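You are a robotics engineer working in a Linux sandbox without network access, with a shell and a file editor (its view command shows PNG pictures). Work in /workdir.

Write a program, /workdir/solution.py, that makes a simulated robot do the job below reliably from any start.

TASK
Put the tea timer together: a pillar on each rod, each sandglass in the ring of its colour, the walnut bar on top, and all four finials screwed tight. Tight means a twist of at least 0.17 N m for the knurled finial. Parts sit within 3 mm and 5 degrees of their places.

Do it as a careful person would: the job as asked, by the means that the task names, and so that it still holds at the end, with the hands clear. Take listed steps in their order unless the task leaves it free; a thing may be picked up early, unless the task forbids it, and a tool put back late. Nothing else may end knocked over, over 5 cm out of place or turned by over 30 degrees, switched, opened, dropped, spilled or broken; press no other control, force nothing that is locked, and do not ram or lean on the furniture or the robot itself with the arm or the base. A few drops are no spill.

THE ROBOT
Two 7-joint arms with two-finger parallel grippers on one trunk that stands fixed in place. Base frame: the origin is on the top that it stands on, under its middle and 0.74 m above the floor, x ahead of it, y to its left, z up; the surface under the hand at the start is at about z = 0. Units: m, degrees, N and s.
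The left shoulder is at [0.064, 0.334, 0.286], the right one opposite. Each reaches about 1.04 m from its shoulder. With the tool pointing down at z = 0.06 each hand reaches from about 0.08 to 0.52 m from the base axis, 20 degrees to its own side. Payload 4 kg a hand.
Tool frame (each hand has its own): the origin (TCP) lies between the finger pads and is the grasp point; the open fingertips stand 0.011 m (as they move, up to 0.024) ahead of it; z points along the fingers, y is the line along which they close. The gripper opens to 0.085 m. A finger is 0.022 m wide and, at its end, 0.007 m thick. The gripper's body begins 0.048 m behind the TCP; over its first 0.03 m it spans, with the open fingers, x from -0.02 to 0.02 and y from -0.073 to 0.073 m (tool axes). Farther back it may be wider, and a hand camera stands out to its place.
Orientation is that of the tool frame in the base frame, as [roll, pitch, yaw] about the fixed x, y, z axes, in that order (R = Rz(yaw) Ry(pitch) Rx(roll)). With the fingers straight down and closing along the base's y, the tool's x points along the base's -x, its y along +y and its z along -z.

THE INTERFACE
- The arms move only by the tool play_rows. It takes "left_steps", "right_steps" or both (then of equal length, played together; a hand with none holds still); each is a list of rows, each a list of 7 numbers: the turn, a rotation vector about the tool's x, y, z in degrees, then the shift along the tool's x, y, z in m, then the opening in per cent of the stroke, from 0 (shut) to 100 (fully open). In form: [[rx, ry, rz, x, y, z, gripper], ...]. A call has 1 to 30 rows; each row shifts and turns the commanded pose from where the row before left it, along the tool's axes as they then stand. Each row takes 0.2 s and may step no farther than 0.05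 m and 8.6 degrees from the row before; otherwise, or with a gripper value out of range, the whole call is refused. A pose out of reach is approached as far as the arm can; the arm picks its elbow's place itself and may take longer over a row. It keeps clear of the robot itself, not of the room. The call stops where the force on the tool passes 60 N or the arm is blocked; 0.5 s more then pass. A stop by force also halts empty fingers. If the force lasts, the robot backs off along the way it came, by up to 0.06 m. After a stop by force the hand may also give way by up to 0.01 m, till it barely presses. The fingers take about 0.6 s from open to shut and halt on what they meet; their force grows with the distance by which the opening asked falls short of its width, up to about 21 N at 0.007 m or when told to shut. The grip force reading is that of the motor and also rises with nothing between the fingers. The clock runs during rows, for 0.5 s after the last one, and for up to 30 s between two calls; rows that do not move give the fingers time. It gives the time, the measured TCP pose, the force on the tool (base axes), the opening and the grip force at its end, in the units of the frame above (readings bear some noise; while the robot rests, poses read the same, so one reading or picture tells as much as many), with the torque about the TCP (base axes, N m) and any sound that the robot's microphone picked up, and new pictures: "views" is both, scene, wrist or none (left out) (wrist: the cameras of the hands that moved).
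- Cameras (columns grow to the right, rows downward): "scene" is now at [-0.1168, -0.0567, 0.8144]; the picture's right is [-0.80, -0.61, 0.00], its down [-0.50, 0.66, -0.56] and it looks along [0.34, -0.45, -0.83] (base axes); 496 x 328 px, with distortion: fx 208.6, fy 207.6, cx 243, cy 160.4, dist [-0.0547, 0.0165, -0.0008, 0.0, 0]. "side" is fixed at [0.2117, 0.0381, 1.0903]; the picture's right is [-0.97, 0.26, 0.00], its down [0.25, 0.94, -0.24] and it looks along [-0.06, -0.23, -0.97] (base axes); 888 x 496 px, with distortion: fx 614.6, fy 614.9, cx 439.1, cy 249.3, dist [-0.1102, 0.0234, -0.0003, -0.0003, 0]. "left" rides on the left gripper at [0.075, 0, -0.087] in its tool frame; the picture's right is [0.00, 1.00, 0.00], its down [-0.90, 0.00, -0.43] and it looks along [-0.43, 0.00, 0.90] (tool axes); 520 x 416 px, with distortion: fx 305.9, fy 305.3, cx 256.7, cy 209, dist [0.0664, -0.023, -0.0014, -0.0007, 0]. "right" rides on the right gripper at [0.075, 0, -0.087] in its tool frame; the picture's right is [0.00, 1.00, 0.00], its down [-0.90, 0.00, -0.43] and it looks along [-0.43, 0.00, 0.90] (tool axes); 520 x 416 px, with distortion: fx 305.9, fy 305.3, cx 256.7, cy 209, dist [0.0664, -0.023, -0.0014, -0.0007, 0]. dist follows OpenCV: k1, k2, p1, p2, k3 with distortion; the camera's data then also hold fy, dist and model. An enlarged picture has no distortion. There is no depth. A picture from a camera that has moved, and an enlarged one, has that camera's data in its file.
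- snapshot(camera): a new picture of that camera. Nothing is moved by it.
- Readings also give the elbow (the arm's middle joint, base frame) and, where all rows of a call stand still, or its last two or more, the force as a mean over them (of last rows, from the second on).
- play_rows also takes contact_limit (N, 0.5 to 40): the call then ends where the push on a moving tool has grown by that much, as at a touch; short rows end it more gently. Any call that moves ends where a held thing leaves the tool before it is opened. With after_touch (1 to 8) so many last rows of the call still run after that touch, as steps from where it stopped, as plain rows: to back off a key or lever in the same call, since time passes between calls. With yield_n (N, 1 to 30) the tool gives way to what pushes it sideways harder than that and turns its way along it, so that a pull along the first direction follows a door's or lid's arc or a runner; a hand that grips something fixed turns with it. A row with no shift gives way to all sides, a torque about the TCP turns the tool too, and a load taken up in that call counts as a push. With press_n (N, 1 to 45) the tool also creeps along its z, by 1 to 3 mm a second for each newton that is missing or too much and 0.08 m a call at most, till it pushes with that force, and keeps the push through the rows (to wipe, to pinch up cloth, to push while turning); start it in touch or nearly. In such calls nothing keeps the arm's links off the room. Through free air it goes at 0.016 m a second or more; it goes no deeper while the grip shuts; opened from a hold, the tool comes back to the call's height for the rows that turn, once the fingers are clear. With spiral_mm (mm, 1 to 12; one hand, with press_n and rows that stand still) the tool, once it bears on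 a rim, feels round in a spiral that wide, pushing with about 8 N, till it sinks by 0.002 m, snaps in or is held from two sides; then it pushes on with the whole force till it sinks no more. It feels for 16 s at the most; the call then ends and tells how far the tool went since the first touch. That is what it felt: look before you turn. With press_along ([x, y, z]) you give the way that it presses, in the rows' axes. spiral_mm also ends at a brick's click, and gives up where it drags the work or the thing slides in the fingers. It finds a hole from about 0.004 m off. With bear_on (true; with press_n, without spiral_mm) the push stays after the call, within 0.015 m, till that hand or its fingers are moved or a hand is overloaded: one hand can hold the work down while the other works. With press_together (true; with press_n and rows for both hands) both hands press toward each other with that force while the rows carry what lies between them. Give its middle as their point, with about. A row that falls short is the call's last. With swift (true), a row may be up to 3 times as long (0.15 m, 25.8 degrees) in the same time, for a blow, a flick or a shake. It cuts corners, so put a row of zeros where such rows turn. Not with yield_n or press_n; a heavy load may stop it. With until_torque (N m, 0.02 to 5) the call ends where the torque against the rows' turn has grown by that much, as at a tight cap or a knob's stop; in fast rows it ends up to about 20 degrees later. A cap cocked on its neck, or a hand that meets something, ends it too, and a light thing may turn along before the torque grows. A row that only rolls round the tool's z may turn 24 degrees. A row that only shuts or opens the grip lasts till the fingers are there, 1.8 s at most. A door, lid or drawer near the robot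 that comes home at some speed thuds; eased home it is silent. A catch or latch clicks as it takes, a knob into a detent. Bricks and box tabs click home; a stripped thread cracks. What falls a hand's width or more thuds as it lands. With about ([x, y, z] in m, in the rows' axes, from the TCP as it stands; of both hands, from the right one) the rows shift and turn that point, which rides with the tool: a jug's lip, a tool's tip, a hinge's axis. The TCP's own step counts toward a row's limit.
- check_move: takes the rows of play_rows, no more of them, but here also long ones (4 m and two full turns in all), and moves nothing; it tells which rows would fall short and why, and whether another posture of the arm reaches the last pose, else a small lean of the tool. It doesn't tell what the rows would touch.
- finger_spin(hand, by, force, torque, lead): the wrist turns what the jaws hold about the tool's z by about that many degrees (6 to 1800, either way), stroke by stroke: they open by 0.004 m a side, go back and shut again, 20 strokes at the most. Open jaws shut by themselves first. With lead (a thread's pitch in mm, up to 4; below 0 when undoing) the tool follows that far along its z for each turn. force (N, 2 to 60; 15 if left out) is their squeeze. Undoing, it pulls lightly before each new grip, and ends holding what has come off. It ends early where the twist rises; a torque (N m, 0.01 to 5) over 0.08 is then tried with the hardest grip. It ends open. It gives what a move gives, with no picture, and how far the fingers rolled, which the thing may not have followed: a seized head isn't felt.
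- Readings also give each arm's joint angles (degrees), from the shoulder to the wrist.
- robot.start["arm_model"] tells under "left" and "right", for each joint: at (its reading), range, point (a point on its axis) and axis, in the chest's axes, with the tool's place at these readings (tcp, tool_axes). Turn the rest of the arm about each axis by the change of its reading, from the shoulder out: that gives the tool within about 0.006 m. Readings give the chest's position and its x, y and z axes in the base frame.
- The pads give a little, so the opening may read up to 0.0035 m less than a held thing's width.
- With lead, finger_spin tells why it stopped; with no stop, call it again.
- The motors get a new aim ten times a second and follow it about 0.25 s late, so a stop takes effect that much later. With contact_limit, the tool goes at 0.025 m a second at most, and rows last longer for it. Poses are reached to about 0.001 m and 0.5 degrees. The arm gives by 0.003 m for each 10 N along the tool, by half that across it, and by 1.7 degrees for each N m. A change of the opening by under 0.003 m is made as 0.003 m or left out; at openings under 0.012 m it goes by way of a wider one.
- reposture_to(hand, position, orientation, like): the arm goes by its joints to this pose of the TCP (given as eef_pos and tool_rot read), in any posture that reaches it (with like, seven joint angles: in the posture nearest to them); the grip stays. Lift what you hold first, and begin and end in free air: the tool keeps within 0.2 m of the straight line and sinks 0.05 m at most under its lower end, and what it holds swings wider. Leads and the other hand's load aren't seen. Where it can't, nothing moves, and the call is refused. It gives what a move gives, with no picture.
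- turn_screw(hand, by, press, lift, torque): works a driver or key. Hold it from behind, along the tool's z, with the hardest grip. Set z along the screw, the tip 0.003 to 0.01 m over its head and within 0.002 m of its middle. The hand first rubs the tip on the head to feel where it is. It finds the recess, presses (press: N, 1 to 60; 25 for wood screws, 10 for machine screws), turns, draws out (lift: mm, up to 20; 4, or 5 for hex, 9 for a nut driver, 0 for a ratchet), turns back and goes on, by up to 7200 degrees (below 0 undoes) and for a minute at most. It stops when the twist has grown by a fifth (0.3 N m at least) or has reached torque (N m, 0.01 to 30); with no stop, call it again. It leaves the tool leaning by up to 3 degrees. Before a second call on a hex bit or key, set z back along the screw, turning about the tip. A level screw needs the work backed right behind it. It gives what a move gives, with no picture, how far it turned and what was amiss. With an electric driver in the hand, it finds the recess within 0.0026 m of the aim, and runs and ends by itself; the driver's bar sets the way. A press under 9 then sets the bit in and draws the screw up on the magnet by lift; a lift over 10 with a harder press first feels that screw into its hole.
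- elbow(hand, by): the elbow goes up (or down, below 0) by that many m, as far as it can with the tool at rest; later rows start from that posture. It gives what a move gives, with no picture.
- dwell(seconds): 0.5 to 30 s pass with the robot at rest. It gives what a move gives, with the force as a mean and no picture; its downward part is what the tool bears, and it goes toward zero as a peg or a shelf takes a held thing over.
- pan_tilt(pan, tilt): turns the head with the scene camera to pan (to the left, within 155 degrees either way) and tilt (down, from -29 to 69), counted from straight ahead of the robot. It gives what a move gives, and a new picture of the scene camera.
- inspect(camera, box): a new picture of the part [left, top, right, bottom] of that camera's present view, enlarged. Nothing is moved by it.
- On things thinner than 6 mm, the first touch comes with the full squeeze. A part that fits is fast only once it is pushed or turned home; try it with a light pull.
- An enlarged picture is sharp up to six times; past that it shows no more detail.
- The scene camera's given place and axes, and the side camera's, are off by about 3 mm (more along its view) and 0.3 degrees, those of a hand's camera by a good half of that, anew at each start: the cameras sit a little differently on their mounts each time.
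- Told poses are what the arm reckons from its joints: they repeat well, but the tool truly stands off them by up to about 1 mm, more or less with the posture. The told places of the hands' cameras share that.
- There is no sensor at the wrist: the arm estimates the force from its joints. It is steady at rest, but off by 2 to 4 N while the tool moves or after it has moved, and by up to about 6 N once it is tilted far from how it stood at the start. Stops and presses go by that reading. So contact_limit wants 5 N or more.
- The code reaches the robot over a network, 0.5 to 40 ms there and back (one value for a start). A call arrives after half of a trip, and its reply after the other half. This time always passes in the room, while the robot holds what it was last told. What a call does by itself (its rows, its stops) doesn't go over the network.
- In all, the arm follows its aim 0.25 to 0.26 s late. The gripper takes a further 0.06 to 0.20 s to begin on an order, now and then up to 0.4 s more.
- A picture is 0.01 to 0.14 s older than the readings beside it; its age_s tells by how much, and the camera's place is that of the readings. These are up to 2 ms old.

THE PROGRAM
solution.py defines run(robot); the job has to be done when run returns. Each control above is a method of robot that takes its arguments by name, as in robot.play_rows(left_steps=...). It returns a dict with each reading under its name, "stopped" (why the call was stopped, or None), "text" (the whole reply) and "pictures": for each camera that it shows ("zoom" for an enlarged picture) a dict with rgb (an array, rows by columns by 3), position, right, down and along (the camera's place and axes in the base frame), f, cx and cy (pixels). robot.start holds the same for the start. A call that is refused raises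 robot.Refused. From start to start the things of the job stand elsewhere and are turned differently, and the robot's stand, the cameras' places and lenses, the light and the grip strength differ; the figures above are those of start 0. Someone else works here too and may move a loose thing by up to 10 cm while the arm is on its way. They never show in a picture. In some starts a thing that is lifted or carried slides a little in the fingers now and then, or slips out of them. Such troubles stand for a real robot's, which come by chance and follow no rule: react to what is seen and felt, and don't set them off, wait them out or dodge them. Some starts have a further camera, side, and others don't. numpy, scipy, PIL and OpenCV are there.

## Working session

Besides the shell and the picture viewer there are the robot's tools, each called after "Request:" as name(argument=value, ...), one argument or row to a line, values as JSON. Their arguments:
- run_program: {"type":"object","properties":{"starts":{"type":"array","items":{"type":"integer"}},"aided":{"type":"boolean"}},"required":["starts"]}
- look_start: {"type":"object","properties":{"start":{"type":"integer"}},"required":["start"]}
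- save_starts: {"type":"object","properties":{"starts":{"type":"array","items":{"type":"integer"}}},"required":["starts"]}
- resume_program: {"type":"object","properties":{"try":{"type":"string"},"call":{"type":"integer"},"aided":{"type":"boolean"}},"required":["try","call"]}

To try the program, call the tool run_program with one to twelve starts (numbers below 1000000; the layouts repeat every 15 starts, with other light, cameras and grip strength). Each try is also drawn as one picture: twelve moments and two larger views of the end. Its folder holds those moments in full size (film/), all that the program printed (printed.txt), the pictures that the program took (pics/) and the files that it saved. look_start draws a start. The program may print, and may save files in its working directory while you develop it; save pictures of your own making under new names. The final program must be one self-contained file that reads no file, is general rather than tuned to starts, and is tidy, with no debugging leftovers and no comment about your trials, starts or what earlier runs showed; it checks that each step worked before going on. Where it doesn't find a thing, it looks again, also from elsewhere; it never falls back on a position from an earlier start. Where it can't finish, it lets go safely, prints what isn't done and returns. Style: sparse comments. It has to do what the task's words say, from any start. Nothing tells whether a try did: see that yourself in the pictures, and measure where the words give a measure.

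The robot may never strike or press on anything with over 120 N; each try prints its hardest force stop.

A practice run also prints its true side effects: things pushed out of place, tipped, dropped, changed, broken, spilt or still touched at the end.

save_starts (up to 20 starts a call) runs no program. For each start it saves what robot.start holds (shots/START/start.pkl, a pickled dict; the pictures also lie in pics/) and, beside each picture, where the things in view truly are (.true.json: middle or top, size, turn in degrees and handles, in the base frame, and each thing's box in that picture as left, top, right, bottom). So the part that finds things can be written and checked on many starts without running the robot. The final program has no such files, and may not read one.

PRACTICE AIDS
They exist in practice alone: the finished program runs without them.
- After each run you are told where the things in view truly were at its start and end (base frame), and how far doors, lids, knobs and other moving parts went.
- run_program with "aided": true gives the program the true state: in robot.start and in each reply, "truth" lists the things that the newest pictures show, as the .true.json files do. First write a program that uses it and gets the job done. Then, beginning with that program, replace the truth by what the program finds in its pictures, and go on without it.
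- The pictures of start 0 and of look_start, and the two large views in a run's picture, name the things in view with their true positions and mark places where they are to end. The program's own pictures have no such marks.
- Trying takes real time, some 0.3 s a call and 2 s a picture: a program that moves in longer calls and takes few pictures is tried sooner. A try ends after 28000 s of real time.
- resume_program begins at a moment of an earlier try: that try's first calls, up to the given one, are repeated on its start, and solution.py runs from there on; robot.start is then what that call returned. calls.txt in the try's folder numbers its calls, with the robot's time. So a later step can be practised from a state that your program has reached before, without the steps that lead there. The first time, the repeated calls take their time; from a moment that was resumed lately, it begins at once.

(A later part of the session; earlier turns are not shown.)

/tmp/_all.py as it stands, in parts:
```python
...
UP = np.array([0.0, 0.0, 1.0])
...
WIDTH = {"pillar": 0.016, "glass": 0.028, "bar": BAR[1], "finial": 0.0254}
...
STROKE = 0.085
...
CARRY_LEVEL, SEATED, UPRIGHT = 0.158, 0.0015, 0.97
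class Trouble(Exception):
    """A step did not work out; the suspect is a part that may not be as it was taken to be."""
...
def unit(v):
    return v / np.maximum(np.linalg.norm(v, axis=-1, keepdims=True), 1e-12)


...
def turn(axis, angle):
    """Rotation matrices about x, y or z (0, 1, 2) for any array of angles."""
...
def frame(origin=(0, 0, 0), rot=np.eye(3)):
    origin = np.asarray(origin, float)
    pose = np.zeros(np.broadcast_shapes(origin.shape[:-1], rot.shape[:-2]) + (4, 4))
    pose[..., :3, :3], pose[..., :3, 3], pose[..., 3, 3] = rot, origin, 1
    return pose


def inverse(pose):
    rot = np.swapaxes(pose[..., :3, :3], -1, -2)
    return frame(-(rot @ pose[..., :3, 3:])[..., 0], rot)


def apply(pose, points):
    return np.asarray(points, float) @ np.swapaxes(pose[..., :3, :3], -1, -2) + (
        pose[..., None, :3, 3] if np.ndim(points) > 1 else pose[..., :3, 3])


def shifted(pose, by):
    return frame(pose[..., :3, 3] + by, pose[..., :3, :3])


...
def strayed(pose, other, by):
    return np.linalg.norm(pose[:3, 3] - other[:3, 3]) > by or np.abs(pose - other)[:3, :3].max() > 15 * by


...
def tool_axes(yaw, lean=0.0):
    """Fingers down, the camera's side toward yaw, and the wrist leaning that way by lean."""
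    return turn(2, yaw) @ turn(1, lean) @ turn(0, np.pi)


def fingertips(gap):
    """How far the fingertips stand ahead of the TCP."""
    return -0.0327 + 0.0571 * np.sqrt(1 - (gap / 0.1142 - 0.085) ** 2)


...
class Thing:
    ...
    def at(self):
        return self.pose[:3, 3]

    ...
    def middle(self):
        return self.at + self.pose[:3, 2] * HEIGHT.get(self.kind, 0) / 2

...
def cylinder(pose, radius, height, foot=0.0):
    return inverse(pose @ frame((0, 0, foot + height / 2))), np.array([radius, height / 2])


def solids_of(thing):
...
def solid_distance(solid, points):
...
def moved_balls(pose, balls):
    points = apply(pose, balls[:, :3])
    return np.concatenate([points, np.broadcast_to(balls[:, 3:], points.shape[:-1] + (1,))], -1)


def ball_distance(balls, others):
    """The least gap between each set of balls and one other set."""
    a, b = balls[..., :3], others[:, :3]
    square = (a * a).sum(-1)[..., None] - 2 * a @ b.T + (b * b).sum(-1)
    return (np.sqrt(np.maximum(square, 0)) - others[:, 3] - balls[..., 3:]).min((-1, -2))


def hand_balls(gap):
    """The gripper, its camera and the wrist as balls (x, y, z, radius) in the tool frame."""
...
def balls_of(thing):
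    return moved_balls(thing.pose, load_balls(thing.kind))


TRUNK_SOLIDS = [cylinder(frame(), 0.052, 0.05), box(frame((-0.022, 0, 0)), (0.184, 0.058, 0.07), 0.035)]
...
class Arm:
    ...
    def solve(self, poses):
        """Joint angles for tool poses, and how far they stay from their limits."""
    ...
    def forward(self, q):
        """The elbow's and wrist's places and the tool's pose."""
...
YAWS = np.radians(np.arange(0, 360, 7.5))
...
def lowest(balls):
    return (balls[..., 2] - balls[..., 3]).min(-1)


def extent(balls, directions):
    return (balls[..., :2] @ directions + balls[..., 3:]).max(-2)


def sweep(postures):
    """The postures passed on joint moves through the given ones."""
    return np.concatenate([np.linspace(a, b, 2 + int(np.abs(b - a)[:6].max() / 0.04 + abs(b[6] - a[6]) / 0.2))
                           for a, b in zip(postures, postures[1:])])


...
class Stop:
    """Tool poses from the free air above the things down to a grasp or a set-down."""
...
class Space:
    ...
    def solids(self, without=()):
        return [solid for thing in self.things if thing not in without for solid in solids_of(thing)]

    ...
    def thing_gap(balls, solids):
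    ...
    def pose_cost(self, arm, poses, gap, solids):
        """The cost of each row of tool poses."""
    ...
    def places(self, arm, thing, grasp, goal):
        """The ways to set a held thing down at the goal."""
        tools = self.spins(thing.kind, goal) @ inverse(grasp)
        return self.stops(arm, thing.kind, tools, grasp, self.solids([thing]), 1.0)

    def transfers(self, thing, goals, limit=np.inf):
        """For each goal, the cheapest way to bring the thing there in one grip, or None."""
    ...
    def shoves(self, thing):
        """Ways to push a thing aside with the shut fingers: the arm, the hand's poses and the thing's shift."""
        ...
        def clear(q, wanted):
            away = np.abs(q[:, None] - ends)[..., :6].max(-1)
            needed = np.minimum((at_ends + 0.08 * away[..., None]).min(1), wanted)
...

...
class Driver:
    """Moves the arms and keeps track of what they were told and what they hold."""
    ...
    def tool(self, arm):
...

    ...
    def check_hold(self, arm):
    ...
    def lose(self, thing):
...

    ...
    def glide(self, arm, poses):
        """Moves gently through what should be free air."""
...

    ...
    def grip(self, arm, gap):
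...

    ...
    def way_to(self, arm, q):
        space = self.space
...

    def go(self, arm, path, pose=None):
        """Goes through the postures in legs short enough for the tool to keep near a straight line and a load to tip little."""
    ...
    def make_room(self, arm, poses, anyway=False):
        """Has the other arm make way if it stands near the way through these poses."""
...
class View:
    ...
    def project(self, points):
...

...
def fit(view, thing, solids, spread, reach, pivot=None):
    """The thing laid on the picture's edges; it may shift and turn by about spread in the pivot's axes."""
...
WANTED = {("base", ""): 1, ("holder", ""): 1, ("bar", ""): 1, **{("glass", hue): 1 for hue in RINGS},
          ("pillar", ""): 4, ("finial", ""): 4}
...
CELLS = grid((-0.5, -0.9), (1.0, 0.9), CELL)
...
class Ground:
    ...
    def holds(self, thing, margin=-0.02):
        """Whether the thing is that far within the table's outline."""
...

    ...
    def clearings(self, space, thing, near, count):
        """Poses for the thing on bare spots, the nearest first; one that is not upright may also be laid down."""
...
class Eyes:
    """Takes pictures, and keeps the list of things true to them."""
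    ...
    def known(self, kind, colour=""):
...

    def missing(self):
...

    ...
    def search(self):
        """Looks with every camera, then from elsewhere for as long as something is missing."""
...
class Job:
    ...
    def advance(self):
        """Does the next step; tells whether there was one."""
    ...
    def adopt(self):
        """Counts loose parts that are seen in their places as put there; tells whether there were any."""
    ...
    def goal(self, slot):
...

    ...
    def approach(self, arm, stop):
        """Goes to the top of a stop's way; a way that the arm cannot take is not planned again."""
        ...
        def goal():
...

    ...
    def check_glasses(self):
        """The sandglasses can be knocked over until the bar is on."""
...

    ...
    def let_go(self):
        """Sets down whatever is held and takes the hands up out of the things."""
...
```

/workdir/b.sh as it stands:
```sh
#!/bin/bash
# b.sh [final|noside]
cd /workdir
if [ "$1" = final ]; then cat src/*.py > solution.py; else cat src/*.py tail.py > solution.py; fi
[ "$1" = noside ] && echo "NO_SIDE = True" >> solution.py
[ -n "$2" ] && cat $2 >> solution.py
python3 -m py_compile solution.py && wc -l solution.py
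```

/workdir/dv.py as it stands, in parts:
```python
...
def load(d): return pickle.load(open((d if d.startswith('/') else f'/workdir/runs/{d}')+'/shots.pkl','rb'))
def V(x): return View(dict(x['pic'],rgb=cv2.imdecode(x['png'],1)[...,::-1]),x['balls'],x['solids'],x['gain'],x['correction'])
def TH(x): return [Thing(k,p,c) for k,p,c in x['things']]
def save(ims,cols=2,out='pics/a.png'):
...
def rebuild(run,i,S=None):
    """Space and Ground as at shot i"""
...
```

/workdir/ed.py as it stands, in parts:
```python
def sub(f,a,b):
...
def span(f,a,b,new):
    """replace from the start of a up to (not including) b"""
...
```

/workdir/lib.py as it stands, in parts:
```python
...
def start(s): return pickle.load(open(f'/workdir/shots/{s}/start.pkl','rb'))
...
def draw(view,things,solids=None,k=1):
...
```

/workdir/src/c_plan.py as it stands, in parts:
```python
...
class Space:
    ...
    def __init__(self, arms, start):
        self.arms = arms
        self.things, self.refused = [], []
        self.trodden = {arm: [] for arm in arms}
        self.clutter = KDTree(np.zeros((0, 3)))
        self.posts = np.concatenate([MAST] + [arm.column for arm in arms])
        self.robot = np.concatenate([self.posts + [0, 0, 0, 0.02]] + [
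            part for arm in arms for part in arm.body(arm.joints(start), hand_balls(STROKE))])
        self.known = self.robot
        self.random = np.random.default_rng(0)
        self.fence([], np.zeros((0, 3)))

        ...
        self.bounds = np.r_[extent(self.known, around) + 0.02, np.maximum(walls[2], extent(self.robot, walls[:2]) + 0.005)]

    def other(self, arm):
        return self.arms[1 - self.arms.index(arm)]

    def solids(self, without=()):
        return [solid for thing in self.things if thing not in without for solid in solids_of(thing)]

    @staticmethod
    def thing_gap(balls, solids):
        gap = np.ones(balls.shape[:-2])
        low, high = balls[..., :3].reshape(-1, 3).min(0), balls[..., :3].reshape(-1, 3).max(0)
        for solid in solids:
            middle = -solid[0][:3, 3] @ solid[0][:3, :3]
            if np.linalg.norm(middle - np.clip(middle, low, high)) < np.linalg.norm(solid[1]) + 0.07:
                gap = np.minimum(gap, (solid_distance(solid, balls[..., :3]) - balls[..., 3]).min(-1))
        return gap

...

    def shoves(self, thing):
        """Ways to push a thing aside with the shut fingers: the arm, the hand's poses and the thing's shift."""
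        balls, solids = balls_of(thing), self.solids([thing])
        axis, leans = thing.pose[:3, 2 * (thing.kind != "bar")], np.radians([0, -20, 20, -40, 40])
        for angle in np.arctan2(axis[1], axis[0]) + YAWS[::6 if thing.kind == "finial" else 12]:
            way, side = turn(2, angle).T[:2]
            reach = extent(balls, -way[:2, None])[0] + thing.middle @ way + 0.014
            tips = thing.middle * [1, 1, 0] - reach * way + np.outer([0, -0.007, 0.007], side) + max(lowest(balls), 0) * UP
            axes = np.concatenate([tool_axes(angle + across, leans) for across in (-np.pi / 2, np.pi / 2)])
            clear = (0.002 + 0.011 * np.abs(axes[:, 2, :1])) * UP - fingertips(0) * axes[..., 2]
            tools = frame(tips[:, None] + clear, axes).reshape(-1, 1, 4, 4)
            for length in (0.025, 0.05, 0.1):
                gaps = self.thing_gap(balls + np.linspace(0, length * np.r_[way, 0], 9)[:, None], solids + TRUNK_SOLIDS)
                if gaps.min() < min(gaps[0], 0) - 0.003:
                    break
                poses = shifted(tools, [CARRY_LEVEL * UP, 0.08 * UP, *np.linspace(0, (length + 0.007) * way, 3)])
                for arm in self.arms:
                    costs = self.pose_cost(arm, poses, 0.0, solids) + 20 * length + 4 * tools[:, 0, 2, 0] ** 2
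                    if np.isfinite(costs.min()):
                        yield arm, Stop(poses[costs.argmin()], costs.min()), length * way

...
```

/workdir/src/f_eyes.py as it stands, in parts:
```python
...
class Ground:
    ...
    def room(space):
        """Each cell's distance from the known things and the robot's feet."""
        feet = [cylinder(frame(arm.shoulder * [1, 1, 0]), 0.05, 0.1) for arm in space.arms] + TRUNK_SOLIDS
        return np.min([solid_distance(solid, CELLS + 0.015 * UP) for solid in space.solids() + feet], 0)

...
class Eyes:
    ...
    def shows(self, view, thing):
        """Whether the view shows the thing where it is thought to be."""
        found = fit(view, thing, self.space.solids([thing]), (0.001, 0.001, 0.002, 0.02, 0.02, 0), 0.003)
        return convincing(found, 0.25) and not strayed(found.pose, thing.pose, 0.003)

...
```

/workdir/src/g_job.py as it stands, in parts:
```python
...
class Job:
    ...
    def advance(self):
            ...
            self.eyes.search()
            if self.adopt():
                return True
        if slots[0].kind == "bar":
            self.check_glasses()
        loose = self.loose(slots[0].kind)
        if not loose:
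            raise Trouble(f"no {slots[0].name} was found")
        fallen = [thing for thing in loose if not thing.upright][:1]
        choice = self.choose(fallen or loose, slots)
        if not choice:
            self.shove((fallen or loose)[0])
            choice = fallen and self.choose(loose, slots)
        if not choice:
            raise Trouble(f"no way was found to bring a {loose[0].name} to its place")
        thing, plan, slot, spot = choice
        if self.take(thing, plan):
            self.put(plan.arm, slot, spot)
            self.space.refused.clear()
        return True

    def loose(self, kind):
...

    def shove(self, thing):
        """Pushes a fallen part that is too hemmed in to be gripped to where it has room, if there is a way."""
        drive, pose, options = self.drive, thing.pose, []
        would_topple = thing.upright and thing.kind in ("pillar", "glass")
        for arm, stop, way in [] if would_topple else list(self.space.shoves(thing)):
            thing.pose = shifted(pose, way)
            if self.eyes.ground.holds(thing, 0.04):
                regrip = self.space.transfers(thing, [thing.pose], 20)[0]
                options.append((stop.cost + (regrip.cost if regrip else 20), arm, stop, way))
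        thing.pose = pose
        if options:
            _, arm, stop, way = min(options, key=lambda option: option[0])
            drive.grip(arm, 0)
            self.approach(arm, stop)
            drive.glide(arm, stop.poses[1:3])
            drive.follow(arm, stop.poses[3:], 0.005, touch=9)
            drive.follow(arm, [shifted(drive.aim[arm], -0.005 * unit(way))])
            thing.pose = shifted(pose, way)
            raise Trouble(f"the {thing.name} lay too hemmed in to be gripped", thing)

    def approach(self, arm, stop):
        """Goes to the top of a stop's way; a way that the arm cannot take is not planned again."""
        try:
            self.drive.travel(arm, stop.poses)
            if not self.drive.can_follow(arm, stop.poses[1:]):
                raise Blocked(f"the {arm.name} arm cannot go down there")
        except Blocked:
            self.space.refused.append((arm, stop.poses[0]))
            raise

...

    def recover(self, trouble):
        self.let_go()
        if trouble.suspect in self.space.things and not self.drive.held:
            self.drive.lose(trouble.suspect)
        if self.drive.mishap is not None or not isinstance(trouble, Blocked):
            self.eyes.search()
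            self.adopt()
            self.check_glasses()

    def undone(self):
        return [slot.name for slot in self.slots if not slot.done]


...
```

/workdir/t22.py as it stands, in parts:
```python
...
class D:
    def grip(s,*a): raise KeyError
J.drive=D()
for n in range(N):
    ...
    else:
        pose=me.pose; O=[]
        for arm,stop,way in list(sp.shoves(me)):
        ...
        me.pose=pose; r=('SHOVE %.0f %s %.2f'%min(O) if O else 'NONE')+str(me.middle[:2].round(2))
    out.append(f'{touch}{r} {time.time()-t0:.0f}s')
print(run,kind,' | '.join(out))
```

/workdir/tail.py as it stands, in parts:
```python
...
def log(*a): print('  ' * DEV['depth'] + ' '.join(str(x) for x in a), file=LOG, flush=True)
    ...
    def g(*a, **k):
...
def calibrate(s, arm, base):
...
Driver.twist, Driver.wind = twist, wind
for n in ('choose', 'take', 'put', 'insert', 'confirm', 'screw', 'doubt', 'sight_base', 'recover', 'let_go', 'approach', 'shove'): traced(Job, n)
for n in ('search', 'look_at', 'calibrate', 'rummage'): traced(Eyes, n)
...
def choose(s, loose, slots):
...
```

View /workdir/pics/a.png

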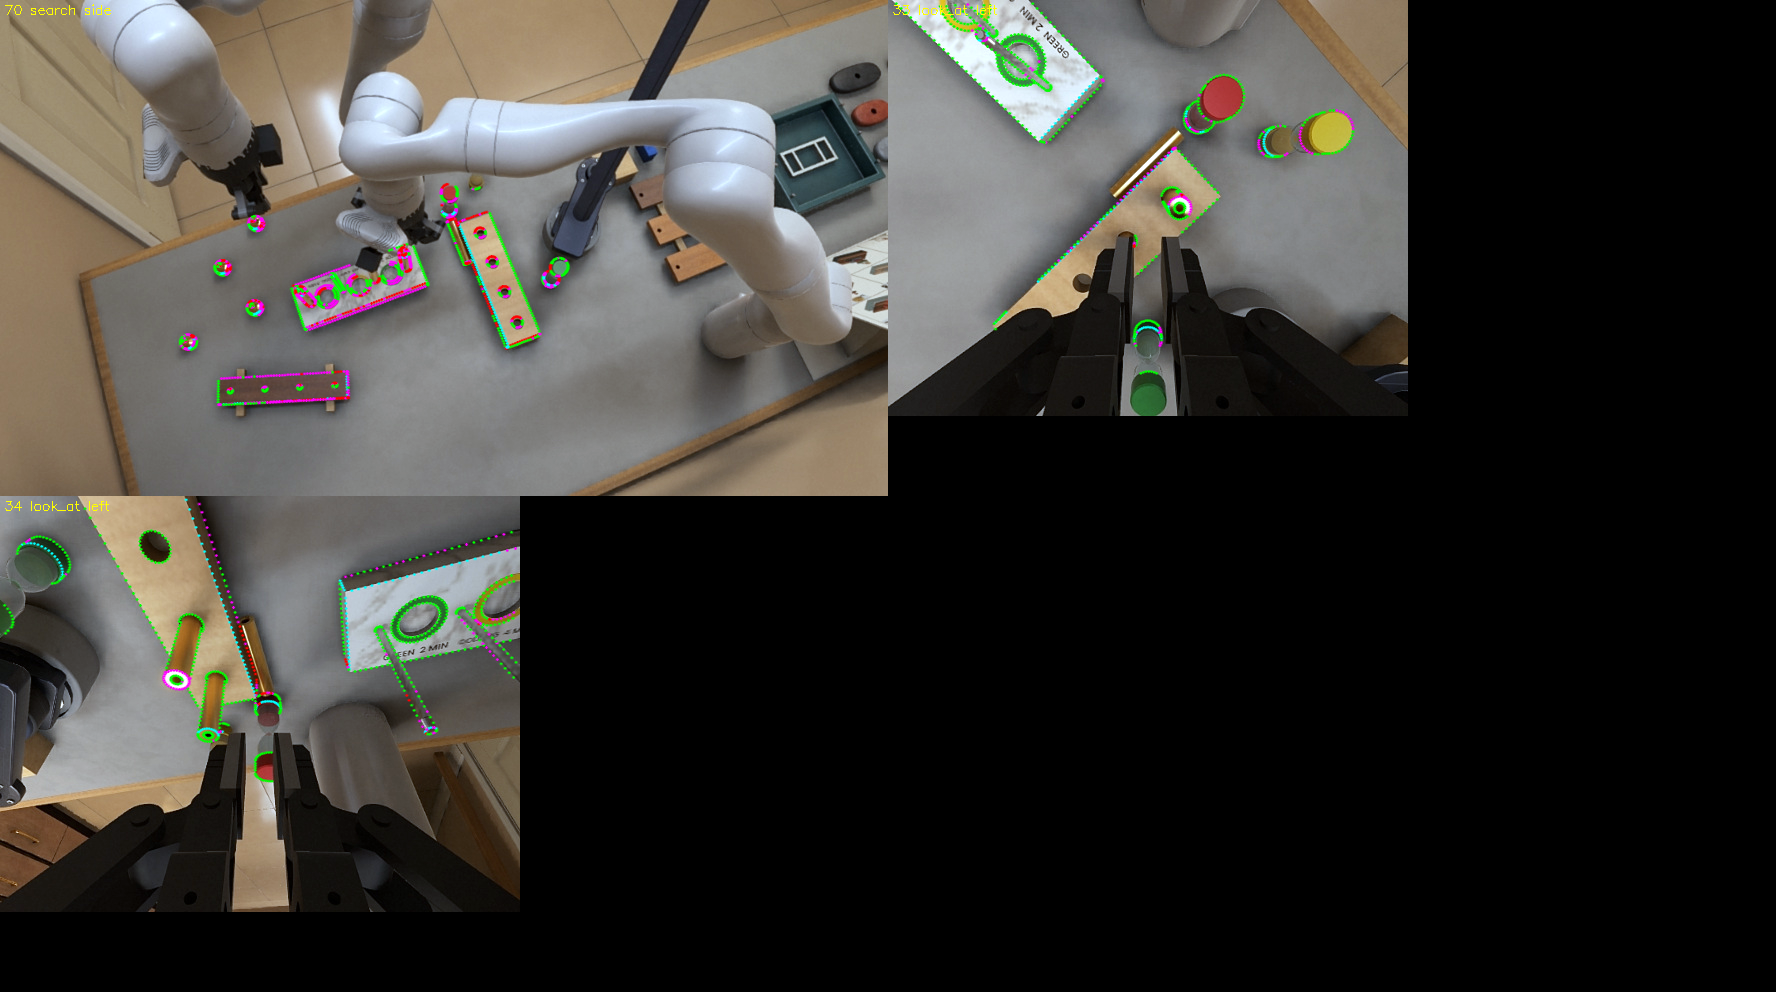

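```bash
cd /workdir && for r in 023_start34 023_start38 023_start41; do echo == $r; grep -B4 "EVENT Trouble the .* slipped" runs/$r/log.txt | grep -E "play_rows|reposture" | sed 's/^ *//' | cut -c1-100; python3 ev.py $r | grep -E "UNEARTH|shove|^[0-9]+ v[0-9]+ C.*tilt [1-9][0-9]" | cut -c1-190; done
```

```text
== 023_start34
70 reposture_to r 134.1 [0.2531, -0.4005, 0.3835] [-179.9, -0.1, -20.1] F [-0.6, 0.2, -1.6] T 0.11 g
71 reposture_to l 137.2 [0.2039, -0.1514, 0.2447] [179.9, 0.2, -27.0] F [1.4, 0.9, -0.1] T -0.04 gap
93 v28 UNEARTH pillar [26, 27, 28] [0.122 -0.156 0.008] YES sc 0.70 tilt 90 true [0.124, -0.156, 0.008] tilt 90 yaw -46.0 err [-1. -0. -0.]
93 v28 > shove(<pillar [0.092 -0.186 0.008 ] tilt 90.0 yaw 134.2 sc 0.70/0.73>)
121 v35 UNEARTH pillar [33, 34, 35] [0.1 -0.178 0.008] YES sc 0.61 tilt 90 true [0.101, -0.178, 0.008] tilt 90 yaw -46.0 err [-1. 0. -0.]
121 v35 > shove(<pillar [0.069 -0.207 0.008 ] tilt 90.0 yaw 134.0 sc 0.61/0.75>)
146 v42 > shove(<pillar [0.069 -0.207 0.008 ] tilt 90.0 yaw 134.6 sc 0.61/0.75>)
174 v49 > shove(<pillar [0.069 -0.207 0.008 ] tilt 90.0 yaw 134.4 sc 0.61/0.75>)
187 v53 > shove(<pillar [0.069 -0.207 0.008 ] tilt 90.0 yaw 134.3 sc 0.61/0.75>)
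200 v57 > shove(<pillar [0.069 -0.207 0.008 ] tilt 90.0 yaw 134.1 sc 0.61/0.75>)
213 v61 > shove(<pillar [0.069 -0.207 0.008 ] tilt 90.0 yaw 134.2 sc 0.61/0.75>)
239 v69 > shove(<pillar [0.069 -0.207 0.008 ] tilt 90.0 yaw 134.1 sc 0.61/0.75>)
== 023_start38
396 play_rows l 679.3 [0.1327, -0.1673, 0.0247] [-179.8, 0.0, -67.7] F [0.4, 1.4, -1.1] T -0.17 gap 
397 play_rows l 680.5 [0.1326, -0.1673, 0.0256] [-179.7, 0.0, -67.7] F [0.0, 1.5, -0.8] T -0.1 gap 0
398 play_rows l 682.4 [0.1322, -0.1674, 0.1534] [-179.8, 0.0, -67.7] F [-0.3, 0.9, -1.5] T -0.06 gap
207 v61 UNEARTH red sandglass [59, 60, 61] [0.16 -0.056 0. ] YES sc 0.60 tilt 0 true [0.16, -0.054, 0.065] tilt 0 yaw -2.0 err [-1. -2. 0.]
432 v94 UNEARTH finial [92, 93, 94] [0.028 -0.214 0.013] YES sc 0.68 tilt 0 true [0.024, -0.212, 0.013] tilt 0 yaw -94.0 err [1. -1. 0.]
== 023_start41
49 reposture_to r 109.9 [0.2111, 0.1037, 0.2478] [179.8, 0.1, 67.0] F [0.3, 0.4, 0.2] T -0.09 gap 0.
101 play_rows r 225.9 [0.3839, 0.0433, 0.0259] [179.9, -50.0, -32.1] F [-2.5, 0.9, 0.4] T 0.0 gap 0.
102 play_rows r 227.0 [0.3839, 0.0434, 0.0257] [180.0, -50.0, -32.1] F [-2.6, 1.1, 0.3] T 0.04 gap 0
103 play_rows r 228.6 [0.3835, 0.043, 0.1358] [179.9, -49.8, -32.5] F [-0.9, 0.6, -0.8] T -0.09 gap 
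137 reposture_to r 302.9 [0.3349, 0.0083, 0.2298] [163.2, -35.4, -23.1] F [-1.7, 0.2, -0.5] T 0.08 g
69 v22 UNEARTH pillar [20, 21, 22] [0.259 -0.059 0.008] YES sc 0.57 tilt 90 true [0.259, -0.06, 0.008] tilt 90 yaw -87.0 err [1. 1. -0.]
69 v22 C(<pillar [0.302 -0.057 0.008 ] tilt 90.0 yaw 92.8 sc 0.57/1.00>, plan(right,cost 2.4,lean 10), None, [0.383 0.043 0.008 ]) [9.1s]
93 v28 C(<pillar [0.383 0.043 0.008 ] tilt 90.0 yaw 147.4 sc 0.57/1.00>, plan(right,cost 1.9,lean 50), slot(pillar,0.09), None)
126 v37 UNEARTH pillar [35, 36, 37] [0.391 0.047 0.043] YES sc 0.64 tilt 90 true [0.37, 0.057, 0.008] tilt 90 yaw 59.0 err [-0. 0. -0.]
126 v37 C(<pillar [0.333 0.079 0.008 ] tilt 90.0 yaw -121.4 sc 0.64/1.00>, plan(right,cost 2.2,lean 40), slot(pillar,0.09), None) [1.0s]
157 v47 UNEARTH pillar [45, 46, 47] [0.365 -0.017 0. ] no sc 0.37 tilt 36 true [0.284, -0.068, 0.008] tilt 90 yaw -120.0 err [17. -4. 25.]
159 v48 UNEARTH pillar [45, 46, 47, 48] [0.365 -0.017 0. ] YES sc 0.65 tilt 90 true [0.284, -0.068, 0.008] tilt 90 yaw -120.0 err [1. 0. -0.]
159 v48 C(<pillar [0.247 -0.045 0.008 ] tilt 90.0 yaw -120.4 sc 0.65/1.00>, plan(right,cost 5.0,lean 30), slot(pillar,0.09), None) [2.4s]
```

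```bash
cd /workdir && for r in 023_start35 023_start38; do echo == $r; grep -B22 "EVENT Trouble the red" runs/$r/log.txt | grep -E "view[0-9]+ call|confirm|look_at" | sed 's/^ *//' | cut -c1-160; done; echo; grep -B3 -A2 "REFUSED" runs/023_start31/log.txt | sed 's/^ *//' | cut -c1-330 | head -24
```

```text
== 023_start35
< look_at = view61
> confirm((slot(glass,-0.06), slot(glass,0.0), slot(glass,0.06)))
> look_at([ 0.2503 -0.3066  0.0655], ())
view62 call 224 right
< look_at = view62
> look_at([ 0.2925 -0.3495  0.0655], ([ 0.3388 -0.4616  0.3033]))
view63 call 226 right
< look_at = view63
> look_at([ 0.2925 -0.3495  0.0655], ([ 0.3388 -0.4616  0.3033], [ 0.3676 -0.3071  0.35  ]))
view64 call 229 right
< look_at = view64
< confirm raised Trouble('the red sandglass is not in its place')
== 023_start38
view52 call 184 right
> confirm((slot(glass,0.06)), view52)
> look_at([ 0.1604 -0.0556  0.0655], ([0.1748 0.0432 0.3058]))
view53 call 186 right
< look_at = view53
> look_at([ 0.1601 -0.0557  0.0655], ([0.1748 0.0432 0.3058], [ 0.2345 -0.0995  0.3482]))
view54 call 188 right
< look_at = view54
< confirm raised Trouble('the red sandglass is not in its place')

< way_to(left, [-1.7175  0.6408  0.      1.3671  0.1285  1.0002  2.409 ]) = ([ 0.0855  0.2932 -1.4696  2.1991  0.3613  0.9407  0.9687], [-1.5582  0.5518 -0.1916  1.4607  0.1271  1.0556  2.187 ], [-1.7175  0.6408  0.      1.3671  0.1285  1.0002  2.409 ])
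590 reposture_to l 977.0 [0.1204, -0.0671, 0.2042] [-177.7, -5.7, 175.2] F [-1.3, -0.4, 0.5] T 0.02 gap 0.0381 gf 0.0   [42.6, 26.0, -47.4, 103.4, 15.3, 57.7, 89.8]
591 reposture_to l 979.7 [0.0059, -0.1972, 0.2047] [-176.6, 3.6, 132.9] F [-0.9, 0.6, -0.3] T -0.07 gap 0.0381 gf 0.1   [87.4, 32.2, -14.0, 83.3, 9.3, 60.6, 124.0]
REFUSED reposture_to {'hand': 'left', 'position': [0.008484618501136718, -0.2470106890166292, 0.1852059786859322], 'orientation': [180.0, 10.000000000000014, 120.00000000000001], 'like': [98.40424233701722, 36.71548938461621, 0.0, 78.32870231944207, 7.3644824386882455, 57.30471652896812, 138.02833692661895]} reposture_to was ref
< approach raised Blocked('reposture_to was refused: it found no way there; nothing moved')
EVENT Blocked reposture_to was refused: it found no way there; nothing moved
--
> park(right, [..], [..])
593 reposture_to r 983.1 [0.2974, -0.131, 0.3422] [179.9, 0.2, 39.7] F [3.8, -0.4, -0.1] T -0.26 gap 0.0396 gf 0.1   [59.2, -0.4, 19.4, 100.4, 0.2, 80.2, -0.2]
< park = True
REFUSED reposture_to {'hand': 'left', 'position': [0.008711025463194848, -0.24689903745886857, 0.1852059786859322], 'orientation': [180.0, 10.000000000000002, 112.49999999999999], 'like': [97.75931563010795, 36.199895327452026, 0.0, 79.29777623308436, 6.059384710885063, 55.991544472663854, 146.72320773823475]} reposture_to was r
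< approach raised Blocked('reposture_to was refused: it found no way there; nothing moved')
EVENT Blocked reposture_to was refused: it found no way there; nothing moved
--
> park(right, [..], [..])
595 reposture_to r 986.4 [0.2974, -0.131, 0.3422] [179.9, 0.2, 39.7] F [3.8, -0.5, -0.2] T -0.25 gap 0.0396 gf 0.1   [59.2, -0.4, 19.4, 100.4, 0.2, 80.2, -0.2]
< park = True
REFUSED reposture_to {'hand': 'left', 'position': [0.00827472193471486, -0.24715093741848487, 0.1852059786859322], 'orientation': [180.0, 10.000000000000002, 127.50000000000001], 'like': [98.97577143790434, 37.337346452079785, 0.0, 77.15484821046354, 8.459066711034529, 58.86238897261687, 129.56481904273807]} reposture_to was ref
< approach raised Blocked('reposture_to was refused: it found no way there; nothing moved')
EVENT Blocked reposture_to was refused: it found no way there; nothing moved
```

```bash
cd /workdir && cat > t23.py <<'E'
from dv import *
ims=[]
for run,vs in (('023_start35',(62,63,64)),('023_start38',(52,53,54))):
    S=load(run)
    for i in vs:
        x=S[i]; v=V(x); T=TH(S[i]); t=[t for t in T if t.name=='red sandglass'][0]; sol=[s for o in T if o is not t for s in solids_of(o)]
        f=fit(v,t,sol,(0.001,0.001,0.002,0.02,0.02,0),0.003); print(run,i,round(f.score,2),round(f.seen,2),((f.at-t.at)*1e3).round(1),np.abs(f.pose-t.pose)[:3,:3].max().round(3))
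        im=draw(v,[f]+[o for o in T if o is not t],k=2); c=(v.project(t.middle)*2).astype(int); ims.append(np.ascontiguousarray(im[max(c[1]-150,0):c[1]+150,max(c[0]-150,0):c[0]+150]))
save(ims,3)
E
python3 t23.py; grep -n -A14 "^ *101 play_rows" runs/023_start41/log.txt | cut -c1-220 | head -6;  grep -B12 "^ *137 reposture" runs/023_start41/log.txt | grep -v "^ *track" | cut -c1-220
```

```text
023_start35 62 0.77 0.6 [ 0.5 -2.7 -2.3] 0.035
023_start35 63 0.64 0.73 [ 0.4  0.4 -3.2] 0.019
023_start35 64 0.72 0.68 [-0.6  0.2 -1.3] 0.03
023_start38 52 0.76 0.61 [-1.4 -0.8 -2.6] 0.021
023_start38 53 0.62 0.76 [-2.7  1.8 -1.6] 0.024
023_start38 54 0.61 0.76 [ 2.2  2.  -1.6] 0.019
256:  101 play_rows r 225.9 [0.3839, 0.0433, 0.0259] [179.9, -50.0, -32.1] F [-2.5, 0.9, 0.4] T 0.0 gap 0.0281 gf 0.1 {'contact_limit': 8.0}  
257-  102 play_rows r 227.0 [0.3839, 0.0434, 0.0257] [180.0, -50.0, -32.1] F [-2.6, 1.1, 0.3] T 0.04 gap 0.0161 gf 36.5   
258-  103 play_rows r 228.6 [0.3835, 0.043, 0.1358] [179.9, -49.8, -32.5] F [-0.9, 0.6, -0.8] T -0.09 gap 0.0 gf 28.3  ['stopped in row 7 (right hand): the held thing left the tool; the commanded pose is now the measured
259-< take raised Trouble('the pillar slipped out of the fingers')
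260-EVENT Trouble the pillar slipped out of the fingers
261-> recover(the pillar slipped out of the fingers)
  131 play_rows r 295.8 [0.3374, 0.0786, 0.0617] [179.9, -40.0, -31.6] F [-1.3, 0.9, 0.5] T -0.04 gap 0.0281 gf 0.1 {'contact_limit': 12.0}  
  view39 call 132 right
  133 play_rows r 297.8 [0.3359, 0.0778, 0.0273] [-180.0, -40.0, -31.6] F [-0.9, 0.7, 0.2] T 0.08 gap 0.0281 gf 0.0 {'contact_limit': 8.0}  
  134 play_rows r 298.7 [0.3359, 0.0779, 0.0272] [-180.0, -40.0, -31.5] F [-0.9, 0.8, 0.4] T 0.09 gap 0.0161 gf 36.4   
  135 play_rows r 300.8 [0.3361, 0.0773, 0.1855] [179.9, -39.9, -31.6] F [-1.9, 0.3, -3.0] T -0.05 gap 0.0161 gf 37.1   
  view40 call 136 right
  gauge pillar True sc 0.82/0.89 foot [50.9 -0.6 67.9] d [-0.1 -0.6  0.1] rot [ 0.1 -0.1  0. ]
< take = True
> put(right, slot(pillar,0.09), None)
  > approach(right, stop([ 0.173 -0.098  0.107],cost 0.8))
    < way_to(right, [0.2281 0.247  0.     2.2647 0.7413 1.2864 0.5498]) = ([ 1.3806  0.6946 -0.0314  1.5097 -0.6632  1.2776  2.2148], [ 1.2644  0.5954 -0.0289  1.4892 -0.5125  1.499   1.8747], [ 0.4551  0.1738 -0.0014  2
    137 reposture_to r 302.9 [0.3349, 0.0083, 0.2298] [163.2, -35.4, -23.1] F [-1.7, 0.2, -0.5] T 0.08 gap 0.0 gf 29.8  ['heard: thud', 'stopped (right hand): the held thing left the tool; the commanded pose is now the m
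```

```bash
cd /workdir && python3 - <<'E'
from ed import *
sub('f',"not strayed(found.pose, thing.pose, 0.003)","not strayed(found.pose, shifted(thing.pose, -0.002 * UP), 0.0045)")
span('c',"            for length in (0.025, 0.05, 0.1):","    @staticmethod\n    def rolls",'''            for length in (0.025, 0.05, 0.1, 0.15, 0.2):
                gaps = self.thing_gap(balls + np.linspace(0, length * np.r_[way, 0], 15)[:, None], solids + self.feet)
                if gaps.min() < min(gaps[0], 0) - 0.003:
                    break
                poses = shifted(tools, [CARRY_LEVEL * UP, 0.08 * UP, *np.linspace(0, (length + 0.007) * way, 5)])
                costs = np.array([self.pose_cost(arm, poses, 0.0, solids) for arm in self.arms]) + 4 * tools[:, 0, 2, 0] ** 2
                k, i = np.unravel_index(costs.argmin(), costs.shape)
                if np.isfinite(costs[k, i]):
                    yield self.arms[k], Stop(poses[i], costs[k, i] + 20 * length), length * way

''')
sub('c',"""        self.robot = np.concatenate([self.posts""","""        self.feet = [cylinder(frame(arm.shoulder * [1, 1, 0]), 0.05, 0.1) for arm in arms] + TRUNK_SOLIDS
        self.robot = np.concatenate([self.posts""")
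sub('f',"""        feet = [cylinder(frame(arm.shoulder * [1, 1, 0]), 0.05, 0.1) for arm in space.arms] + TRUNK_SOLIDS
        return np.min([solid_distance(solid, CELLS + 0.015 * UP) for solid in space.solids() + feet], 0)""",
"""        return np.min([solid_distance(solid, CELLS + 0.015 * UP) for solid in space.solids() + space.feet], 0)""")
span('g',"        fallen = [thing for thing in loose if not thing.upright][:1]","        thing, plan, slot, spot = choice",'''        self.move_one(loose, slots)
        return True

    def move_one(self, loose, slots):
        """Brings one of the parts nearer to its slot, a fallen one first, making room for it if need be."""
        fallen = [thing for thing in loose if not thing.upright][:1]
        first = (fallen or loose)[0]
        choice = self.choose(fallen or loose, slots)
        if not choice and self.shove(first, surely=True):
            return
        choice = choice or self.set_aside(first) or fallen and self.choose(loose, slots)
        if not choice:
            if self.shove(first, surely=False):
                return
            raise Trouble(f"no way was found to bring a {first.name} to its place")
''')
sub('g',"""            self.space.refused.clear()
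        return True
""","""            self.space.refused.clear()
""")
span('g',"    def shove(self, thing):","    def approach(self",'''    def set_aside(self, thing):
        """A sandglass that stands close by the thing, with a way to bring it to a spot farther off; or None."""
        for glass in self.loose("glass"):
            if glass is not thing and glass.upright and ball_distance(balls_of(glass), balls_of(thing)) < 0.09:
                spots = [spot for spot in self.eyes.ground.clearings(self.space, glass, glass.at, 20)
                         if np.linalg.norm(spot[:3, 3] - thing.middle) > 0.18]
                options = [(plan, spot) for plan, spot in zip(self.space.transfers(glass, spots), spots) if plan]
                if options:
                    plan, spot = min(options, key=lambda option: option[0].cost)
                    return glass, plan, None, spot
        return None

    def shove(self, thing, surely):
        """Pushes a hemmed-in part to where it can surely be gripped, or else has more room; tells whether it did."""
        drive, space, pose, options = self.drive, self.space, thing.pose, []
        would_topple = thing.upright and thing.kind in ("pillar", "glass")
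        for arm, stop, way in [] if would_topple else list(space.shoves(thing)):
            thing.pose = shifted(pose, way)
            if self.eyes.ground.holds(thing, 0.04):
                regrip = space.transfers(thing, [thing.pose], 20)[0]
                room = space.thing_gap(balls_of(thing)[:, None], space.solids([thing]) + space.feet).clip(max=0.06).mean()
                if regrip or not surely:
                    options.append((stop.cost + (regrip.cost if regrip else 30 - 150 * room), arm, stop, way))
        thing.pose = pose
        if options:
            _, arm, stop, way = min(options, key=lambda option: option[0])
            drive.grip(arm, 0)
            self.approach(arm, stop)
            drive.glide(arm, stop.poses[1:3])
            drive.follow(arm, stop.poses[3:], 0.005, touch=9)
            drive.follow(arm, [shifted(drive.aim[arm], -0.005 * unit(way))])
            thing.pose = shifted(pose, way)
            drive.lose(thing)
            self.take_stock()
        return bool(options)

''')
span('g',"    def recover(self, trouble):","    def undone",'''    def take_stock(self):
        self.let_go()
        self.eyes.search()
        self.adopt()
        self.check_glasses()

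    def recover(self, trouble):
        self.let_go()
        if trouble.suspect in self.space.things and not self.drive.held:
            self.drive.lose(trouble.suspect)
        if self.drive.mishap is not None or not isinstance(trouble, Blocked):
            self.take_stock()

''')
sub('tail.py',"'approach', 'shove')","'approach', 'shove', 'set_aside')")
E
cat > x3.py <<'E'

# ---- DEV: deliberate drops, to practise finding and picking up fallen parts
CHANCE, MAX_REC, MAX_CH, MAX_T = dict(pillar=.5, glass=.5, bar=.6, finial=.45), 60, 200, 3300
_bring, _advance, _screw, _follow, _recover2 = Job.bring, Job.advance, Job.screw, Driver.follow, Job.recover
DEV.update(drops=[], given_up=[], fails=0)
def rng_of(d):
    if 'rng' not in DEV: DEV['rng'] = np.random.default_rng(int(d.robot.start['pictures']['scene']['rgb'].sum()))
    return DEV['rng']
def drop(d, arm, way, note):
    t = d.held[arm][0]; d.opening[arm] = 100 * (WIDTH[t.kind] + 0.008) / STROKE; g = d.held.pop(arm)
    _follow(d, arm, [shifted(d.aim[arm], way)]); d.held[arm] = g; d.grip(arm, 0); log('EVENT INJECT', t.name, note, d.tool(arm)[:3, 3].round(2))
    DEV['drops'].append(t.kind[0]); DEV['fails'] = 0; d.check_hold(arm)
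def follow(d, arm, poses, *a, **k):
    if DEV['tag'] == 'take' and arm in d.held:
        rng = rng_of(d); DEV['due'] = rng.uniform() < CHANCE[d.held[arm][0].kind] * (0.5 if DEV.get('again') else 1); DEV['again'] = True
        if DEV['due'] and rng.uniform() < 0.3:
            DEV['due'] = False; _follow(d, arm, poses[:-1]); drop(d, arm, (poses[-1] - poses[-2])[:3, 3], 'lift')
    return _follow(d, arm, poses, *a, **k)
def bring(s, arm, slot, spot):
    d, t = s.drive, s.drive.held[arm][0]
    if slot and DEV.get('due'):
        DEV['due'] = False; u = np.clip(rng_of(d).uniform(0, 1.05), 0, 1)
        stop = s.space.places(arm, t, d.held[arm][1], s.goal(slot))[0]; d.make_room(arm, stop.poses)
        path = d.way_to(arm, arm.solve(stop.poses[0])[0])
        if path:
            Q = sweep(path); k = int(u * (len(Q) - 1))
            if k: d.go(arm, [Q[0]] + [q for q in path[1:-1] if np.abs(Q[:k] - q).sum(1).min() < 1e-9] + [Q[k]])
            way = (arm.forward(Q[min(k + 6, len(Q) - 1)])[2] - arm.forward(Q[k])[2])[:3, 3] * [1, 1, 0]
            drop(d, arm, unit(way) * min(np.linalg.norm(way), .06), round(u, 2))
    r = _bring(s, arm, slot, spot)
    if slot: DEV['again'] = False
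    return r
def screw(s, slot): slot.done = True
_loose = Job.loose
def loose(s, kind): return [t for t in _loose(s, kind) if t not in DEV['given_up']]
def recover(s, t):
    DEV['fails'] += 1
    if DEV['fails'] > 7 or DEV['fails'] > 2 and str(t).startswith('no '):
        pending = [x for x in s.slots if not x.done]; L = s.loose(pending[0].kind); bad = [x for x in L if not x.upright] or L[:len(L) == sum(x.kind == pending[0].kind for x in pending)]
        log('EVENT GIVEUP', t); DEV['drops'].append(f"!{DEV['n']}"); DEV['fails'] = 0; s.let_go()
        if pending[0].kind == 'bar': raise KeyError('bar given up')
        key = (bad[0].kind, bad[0].colour) if bad else [k for k in s.eyes.missing() if k[0] == pending[0].kind][0]
        if bad: DEV['given_up'].append(bad[0])
        else: WANTED[key] -= 1
        s.slots.remove([x for x in pending if (x.kind, x.colour) == key][-1]); s.drive.mishap = None
        return
    _recover2(s, t)
def assemble(s):
    s.eyes.search(); s.base = s.eyes.known("base")[0]
    for arm in s.space.arms: s.eyes.calibrate(arm, s.base)
    trouble = None
    try:
        while s.drive.reading['time_s'] < MAX_T:
            try:
                if trouble: s.recover(trouble); trouble = None
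                if not s.advance(): return
            except Trouble as e: trouble = e
    finally: print('DROPS', ' '.join(DEV['drops'])); DEV['events'][:] = []
Job.bring, Job.screw, Job.loose, Job.recover, Job.assemble, Driver.follow = bring, screw, loose, recover, assemble, follow
E
cat > t24.py <<'E'
from dv import *
# what would the job do with the fallen part: t24.py run view
run,i=sys.argv[1],int(sys.argv[2]); sp,g=rebuild(run,i); base=[t for t in sp.things if t.kind=='base'][0]
J=Job.__new__(Job); J.space=sp; J.base=base; J.eyes=Eyes.__new__(Eyes); J.eyes.ground=g; J.eyes.space=sp
for t in sp.things:
    if t.kind in WIDTH and t.upright and abs(apply(inverse(base.pose),t.at)[1])<.004 and t.at[2]>.01: t.support=base
me=[t for t in sp.things if not t.upright][0]; pose=me.pose; t0=time.time()
for arm,stop,way in list(sp.shoves(me)):
    me.pose=shifted(pose,way); q=sp.transfers(me,[me.pose],20)[0]; print(arm.name,way.round(3),round(stop.cost,1),q and round(q.cost,1),g.holds(me,.04))
me.pose=pose; c=J.set_aside(me); print(c and (c[0].name,c[1].cost,c[3][:3,3]),time.time()-t0)
E
./b.sh dev x3.py && python3 t24.py 023_start34 29 ; python3 t24.py 023_start34 73
```

```text
2283 solution.py
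('yellow sandglass', np.float64(0.5925728435217095), array([0.3 , 0.02, 0.  ])) 1.4817533493041992Traceback (most recent call last):
  File "/workdir/t24.py", line 7, in <module>
    me=[t for t in sp.things if not t.upright][0]; pose=me.pose; t0=time.time()
       ~~~~~~~~~~~~~~~~~~~~~~~~~~~~~~~~~~~~~~~^^^
IndexError: list index out of range
```

```bash
cd /workdir && python3 - <<'E'
from ed import *
sub('g',"""        for glass in self.loose("glass"):
            if glass is not thing and glass.upright and ball_distance(balls_of(glass), balls_of(thing)) < 0.09:
""","""        gaps = {glass: ball_distance(balls_of(glass), balls_of(thing)) for glass in self.loose("glass") if glass is not thing}
        for glass in sorted(gaps, key=gaps.get):
            if glass.upright and gaps[glass] < 0.09:
""")
sub('t24.py',"[0]; pose=me.pose;","[0]; pose=me.pose=shifted(me.pose,np.array([float(x) for x in sys.argv[3:]] or 0));")
E
./b.sh dev x3.py && python3 t24.py 023_start34 36 .023 .022 0; python3 t24.py 023_start34 73; for k in finial bar; do timeout 250 python3 t22.py 023_start32 $k 12; done
```

```text
2284 solution.py
left [-0.018 -0.017  0.   ] 4.1 None True
('red sandglass', np.float64(2.0495218102739883), array([ 0.22, -0.46,  0.  ])) 4.16654109954834
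('red sandglass', np.float64(2.0385239823260424), array([ 0.22, -0.46,  0.  ])) 3.2879583835601807
023_start32 finial SHOVE 21 True 0.05[ 0.23 -0.4 ] 1s | TNONE[ 0.28 -0.41] 1s | TNONE[ 0.19 -0.33] 1s | relay90  2.9 3s | TNONE[ 0.27 -0.4 ] 1s | relay90  6.1 3s | SHOVE 9 True 0.05[ 0.24 -0.42] 2s | SHOVE 5 True 0.03[ 0.26 -0.41] 1s | SHOVE 11 True 0.05[ 0.15 -0.42] 1s | relay90  3.4 6s | NONE[ 0.24 -0.39] 1s | relay90  6.5 5s
023_start32 bar direct  1.1 0s | SHOVE 2 True 0.05[ 0.38 -0.37] 2s | direct  0.4 0s | direct  0.8 0s | direct  1.2 0s | direct  5.0 1s | direct  6.7 1s | direct  2.2 0s | direct  0.4 0s | direct  0.8 0s | direct  4.6 1s | SHOVE 2 True 0.05[ 0.38 -0.35] 2s
```

```bash
cd /workdir && python3 - <<'E'
from ed import *
span('c',"    def shoves(self, thing):","    @staticmethod\n    def rolls",'''    @staticmethod
    def pushers(height):
        """Poses of the shut hand just above the floor, and just short of pushing something of that height along x."""
        leans = np.radians([0, -20, 20, -40, 40])
        axes = turn(1, leans)[:, None] @ np.concatenate([tool_axes(across, leans) for across in (-np.pi / 2, np.pi / 2)])
        tools = frame(-fingertips(0) * axes[..., 2], axes).reshape(-1, 4, 4)
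        tools = shifted(tools, np.outer(0.0025 - lowest(moved_balls(tools, hand_balls(0))), UP))
        x, _, z, radius = moved_balls(tools, hand_balls(0)).T
        front = np.where(z - radius < height, x + radius, -1).max(0) + 0.007
        return np.concatenate([shifted(tools, np.outer(front, [-1, 0, 0]) + [0, y, 0]) for y in (0, -0.007, 0.007)])

    def shoves(self, thing):
        """Ways to push a thing aside with the shut fingers: the arm, the hand's poses and the thing's shift."""
        balls, solids = balls_of(thing), self.solids([thing])
        axis, pushers = thing.pose[:3, 2 * (thing.kind != "bar")], self.pushers(2 * balls[0, 3])
        for angle in np.arctan2(axis[1], axis[0]) + YAWS[::2 if thing.kind == "finial" else 12]:
            way = turn(2, angle)[:, 0]
            rear = thing.middle - (extent(balls, -way[:2, None])[0] + thing.middle @ way) * way
            tools = frame((*rear[:2], max(lowest(balls), 0)), turn(2, angle)) @ pushers[:, None]
            for length in (0.025, 0.05, 0.1, 0.15, 0.2):
                gaps = self.thing_gap(balls + np.linspace(0, length * np.r_[way, 0], 15)[:, None], solids + self.feet)
                if gaps.min() < min(gaps[0], 0) - 0.003 - 0.06 * length * (thing.kind == "finial"):
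                    break
                poses = shifted(tools, [CARRY_LEVEL * UP, 0.08 * UP, *np.linspace(0, (length + 0.007) * way, 5)])
                costs = np.array([self.pose_cost(arm, poses, 0.0, solids) for arm in self.arms]) + 4 * (1 + tools[:, 0, 2, 2])
                k, i = np.unravel_index(costs.argmin(), costs.shape)
                if not np.isfinite(costs[k, i]):
                    break
                yield self.arms[k], Stop(poses[i], costs[k, i] + 20 * length), length * way

''')
sub('c'," - 0.003 - 0.06 * length * (thing.kind == \"finial\"):"," - 0.003:")
span('g',"        drive, space, pose, options = self.drive, self.space, thing.pose, []","    def approach(self",'''        drive, space, pose = self.drive, self.space, thing.pose
        best, limit, would_topple = None, np.inf, thing.upright and thing.kind in ("pillar", "glass")
        for arm, stop, way in [] if would_topple else sorted(space.shoves(thing), key=lambda shove: shove[1].cost):
            thing.pose = shifted(pose, way)
            if stop.cost < limit and self.eyes.ground.holds(thing, 0.04):
                regrip = space.transfers(thing, [thing.pose], min(20, limit - stop.cost))[0]
                room = space.thing_gap(balls_of(thing)[:, None], space.solids([thing]) + space.feet).clip(max=0.06).mean()
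                cost = stop.cost + (regrip.cost if regrip else np.inf if surely else 30 - 150 * room)
                if cost < limit:
                    best, limit = (arm, stop, way), cost
        thing.pose = pose
        if best:
            arm, stop, way = best
            drive.grip(arm, 0)
            self.approach(arm, stop)
            drive.glide(arm, stop.poses[1:3])
            drive.follow(arm, stop.poses[3:], 0.005, touch=9)
            drive.follow(arm, [shifted(drive.aim[arm], -0.005 * unit(way))])
            thing.pose = shifted(pose, way)
            drive.lose(thing)
            self.take_stock()
        return best is not None

''')
span('t22.py',"        pose=me.pose; O=[]","    out.append",'''        r='NONE'
        for sure in (True,False):
            try: J.shove(me,sure)
            except KeyError as e: r=f'SHOVE{"" if sure else "?"} {e}'; break
        r+=str(me.middle[:2].round(2))
''')
sub('t22.py',"    def grip(s,*a): raise KeyError\nJ.drive=D()","    def grip(s,*a): pass\ndef app(arm,stop): raise KeyError(round(stop.cost),round(float(np.linalg.norm(stop.poses[-1]-stop.poses[2]))*100))\nJ.drive=D(); J.approach=app")
E
./b.sh dev x3.py && (timeout 550 python3 t22.py 023_start32 finial 24 & timeout 550 python3 t22.py 023_start31 finial 24; wait)
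```

```text
2294 solution.py
023_start32 finial SHOVE (4, 16)[ 0.23 -0.4 ] 10s | TSHOVE (4, 11)[ 0.28 -0.41] 4s | TSHOVE? (3, 3)[ 0.19 -0.33] 5s | relay90  2.9 4s | TSHOVE (8, 11)[ 0.27 -0.4 ] 3s | relay90  6.1 4s | SHOVE (3, 11)[ 0.24 -0.42] 15s | SHOVE (2, 6)[ 0.26 -0.41] 8s | SHOVE (2, 6)[ 0.15 -0.42] 9s | relay90  3.4 4s | SHOVE (4, 11)[ 0.24 -0.39] 7s | relay90  6.5 5s | relay90  3.5 4s | TSHOVE (16, 11)[ 0.27 -0.4 ] 3s | TSHOVE? (2, 3)[ 0.27 -0.4 ] 5s | TSHOVE (2, 6)[ 0.47 -0.51] 5s | relay90 24.3 3s | relay90  2.2 4s | relay90  2.4 4s | relay90  5.1 4s | relay90  1.4 5s | relay90  2.5 4s | relay90  2.9 4s | TSHOVE (2, 6)[ 0.31 -0.43] 8s
023_start31 finial TSHOVE? (3, 3)[ 0.05 -0.04] 7s | relay90  3.7 5s | TSHOVE (7, 16)[ 0.21 -0.06] 6s | TSHOVE (3, 11)[ 0.21 -0.09] 8s | relay90  1.7 7s | SHOVE (3, 11)[ 0.23 -0.01] 13s | relay90  3.2 6s | SHOVE (3, 11)[ 0.15 -0.31] 10s | SHOVE (1, 3)[ 0.14 -0.17] 14s | TSHOVE (4, 11)[ 0.21 -0.09] 7s | relay90 10.8 5s | SHOVE? (8, 3)[0.07 0.03] 8s | Trelay90  4.1 4s | direct  6.0 5s | TNONE[0.11 0.05] 5s | TSHOVE? (26, 3)[0.06 0.03] 6s | SHOVE? (3, 3)[0.07 0.04] 9s | relay90 29.0 7s | relay90  2.4 9s | TSHOVE (1, 3)[ 0.21 -0.12] 11s | relay90  2.9 4s | TSHOVE (17, 6)[ 0.11 -0.1 ] 5s | relay90  3.0 5s | TNONE[0.11 0.1 ] 5s
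```

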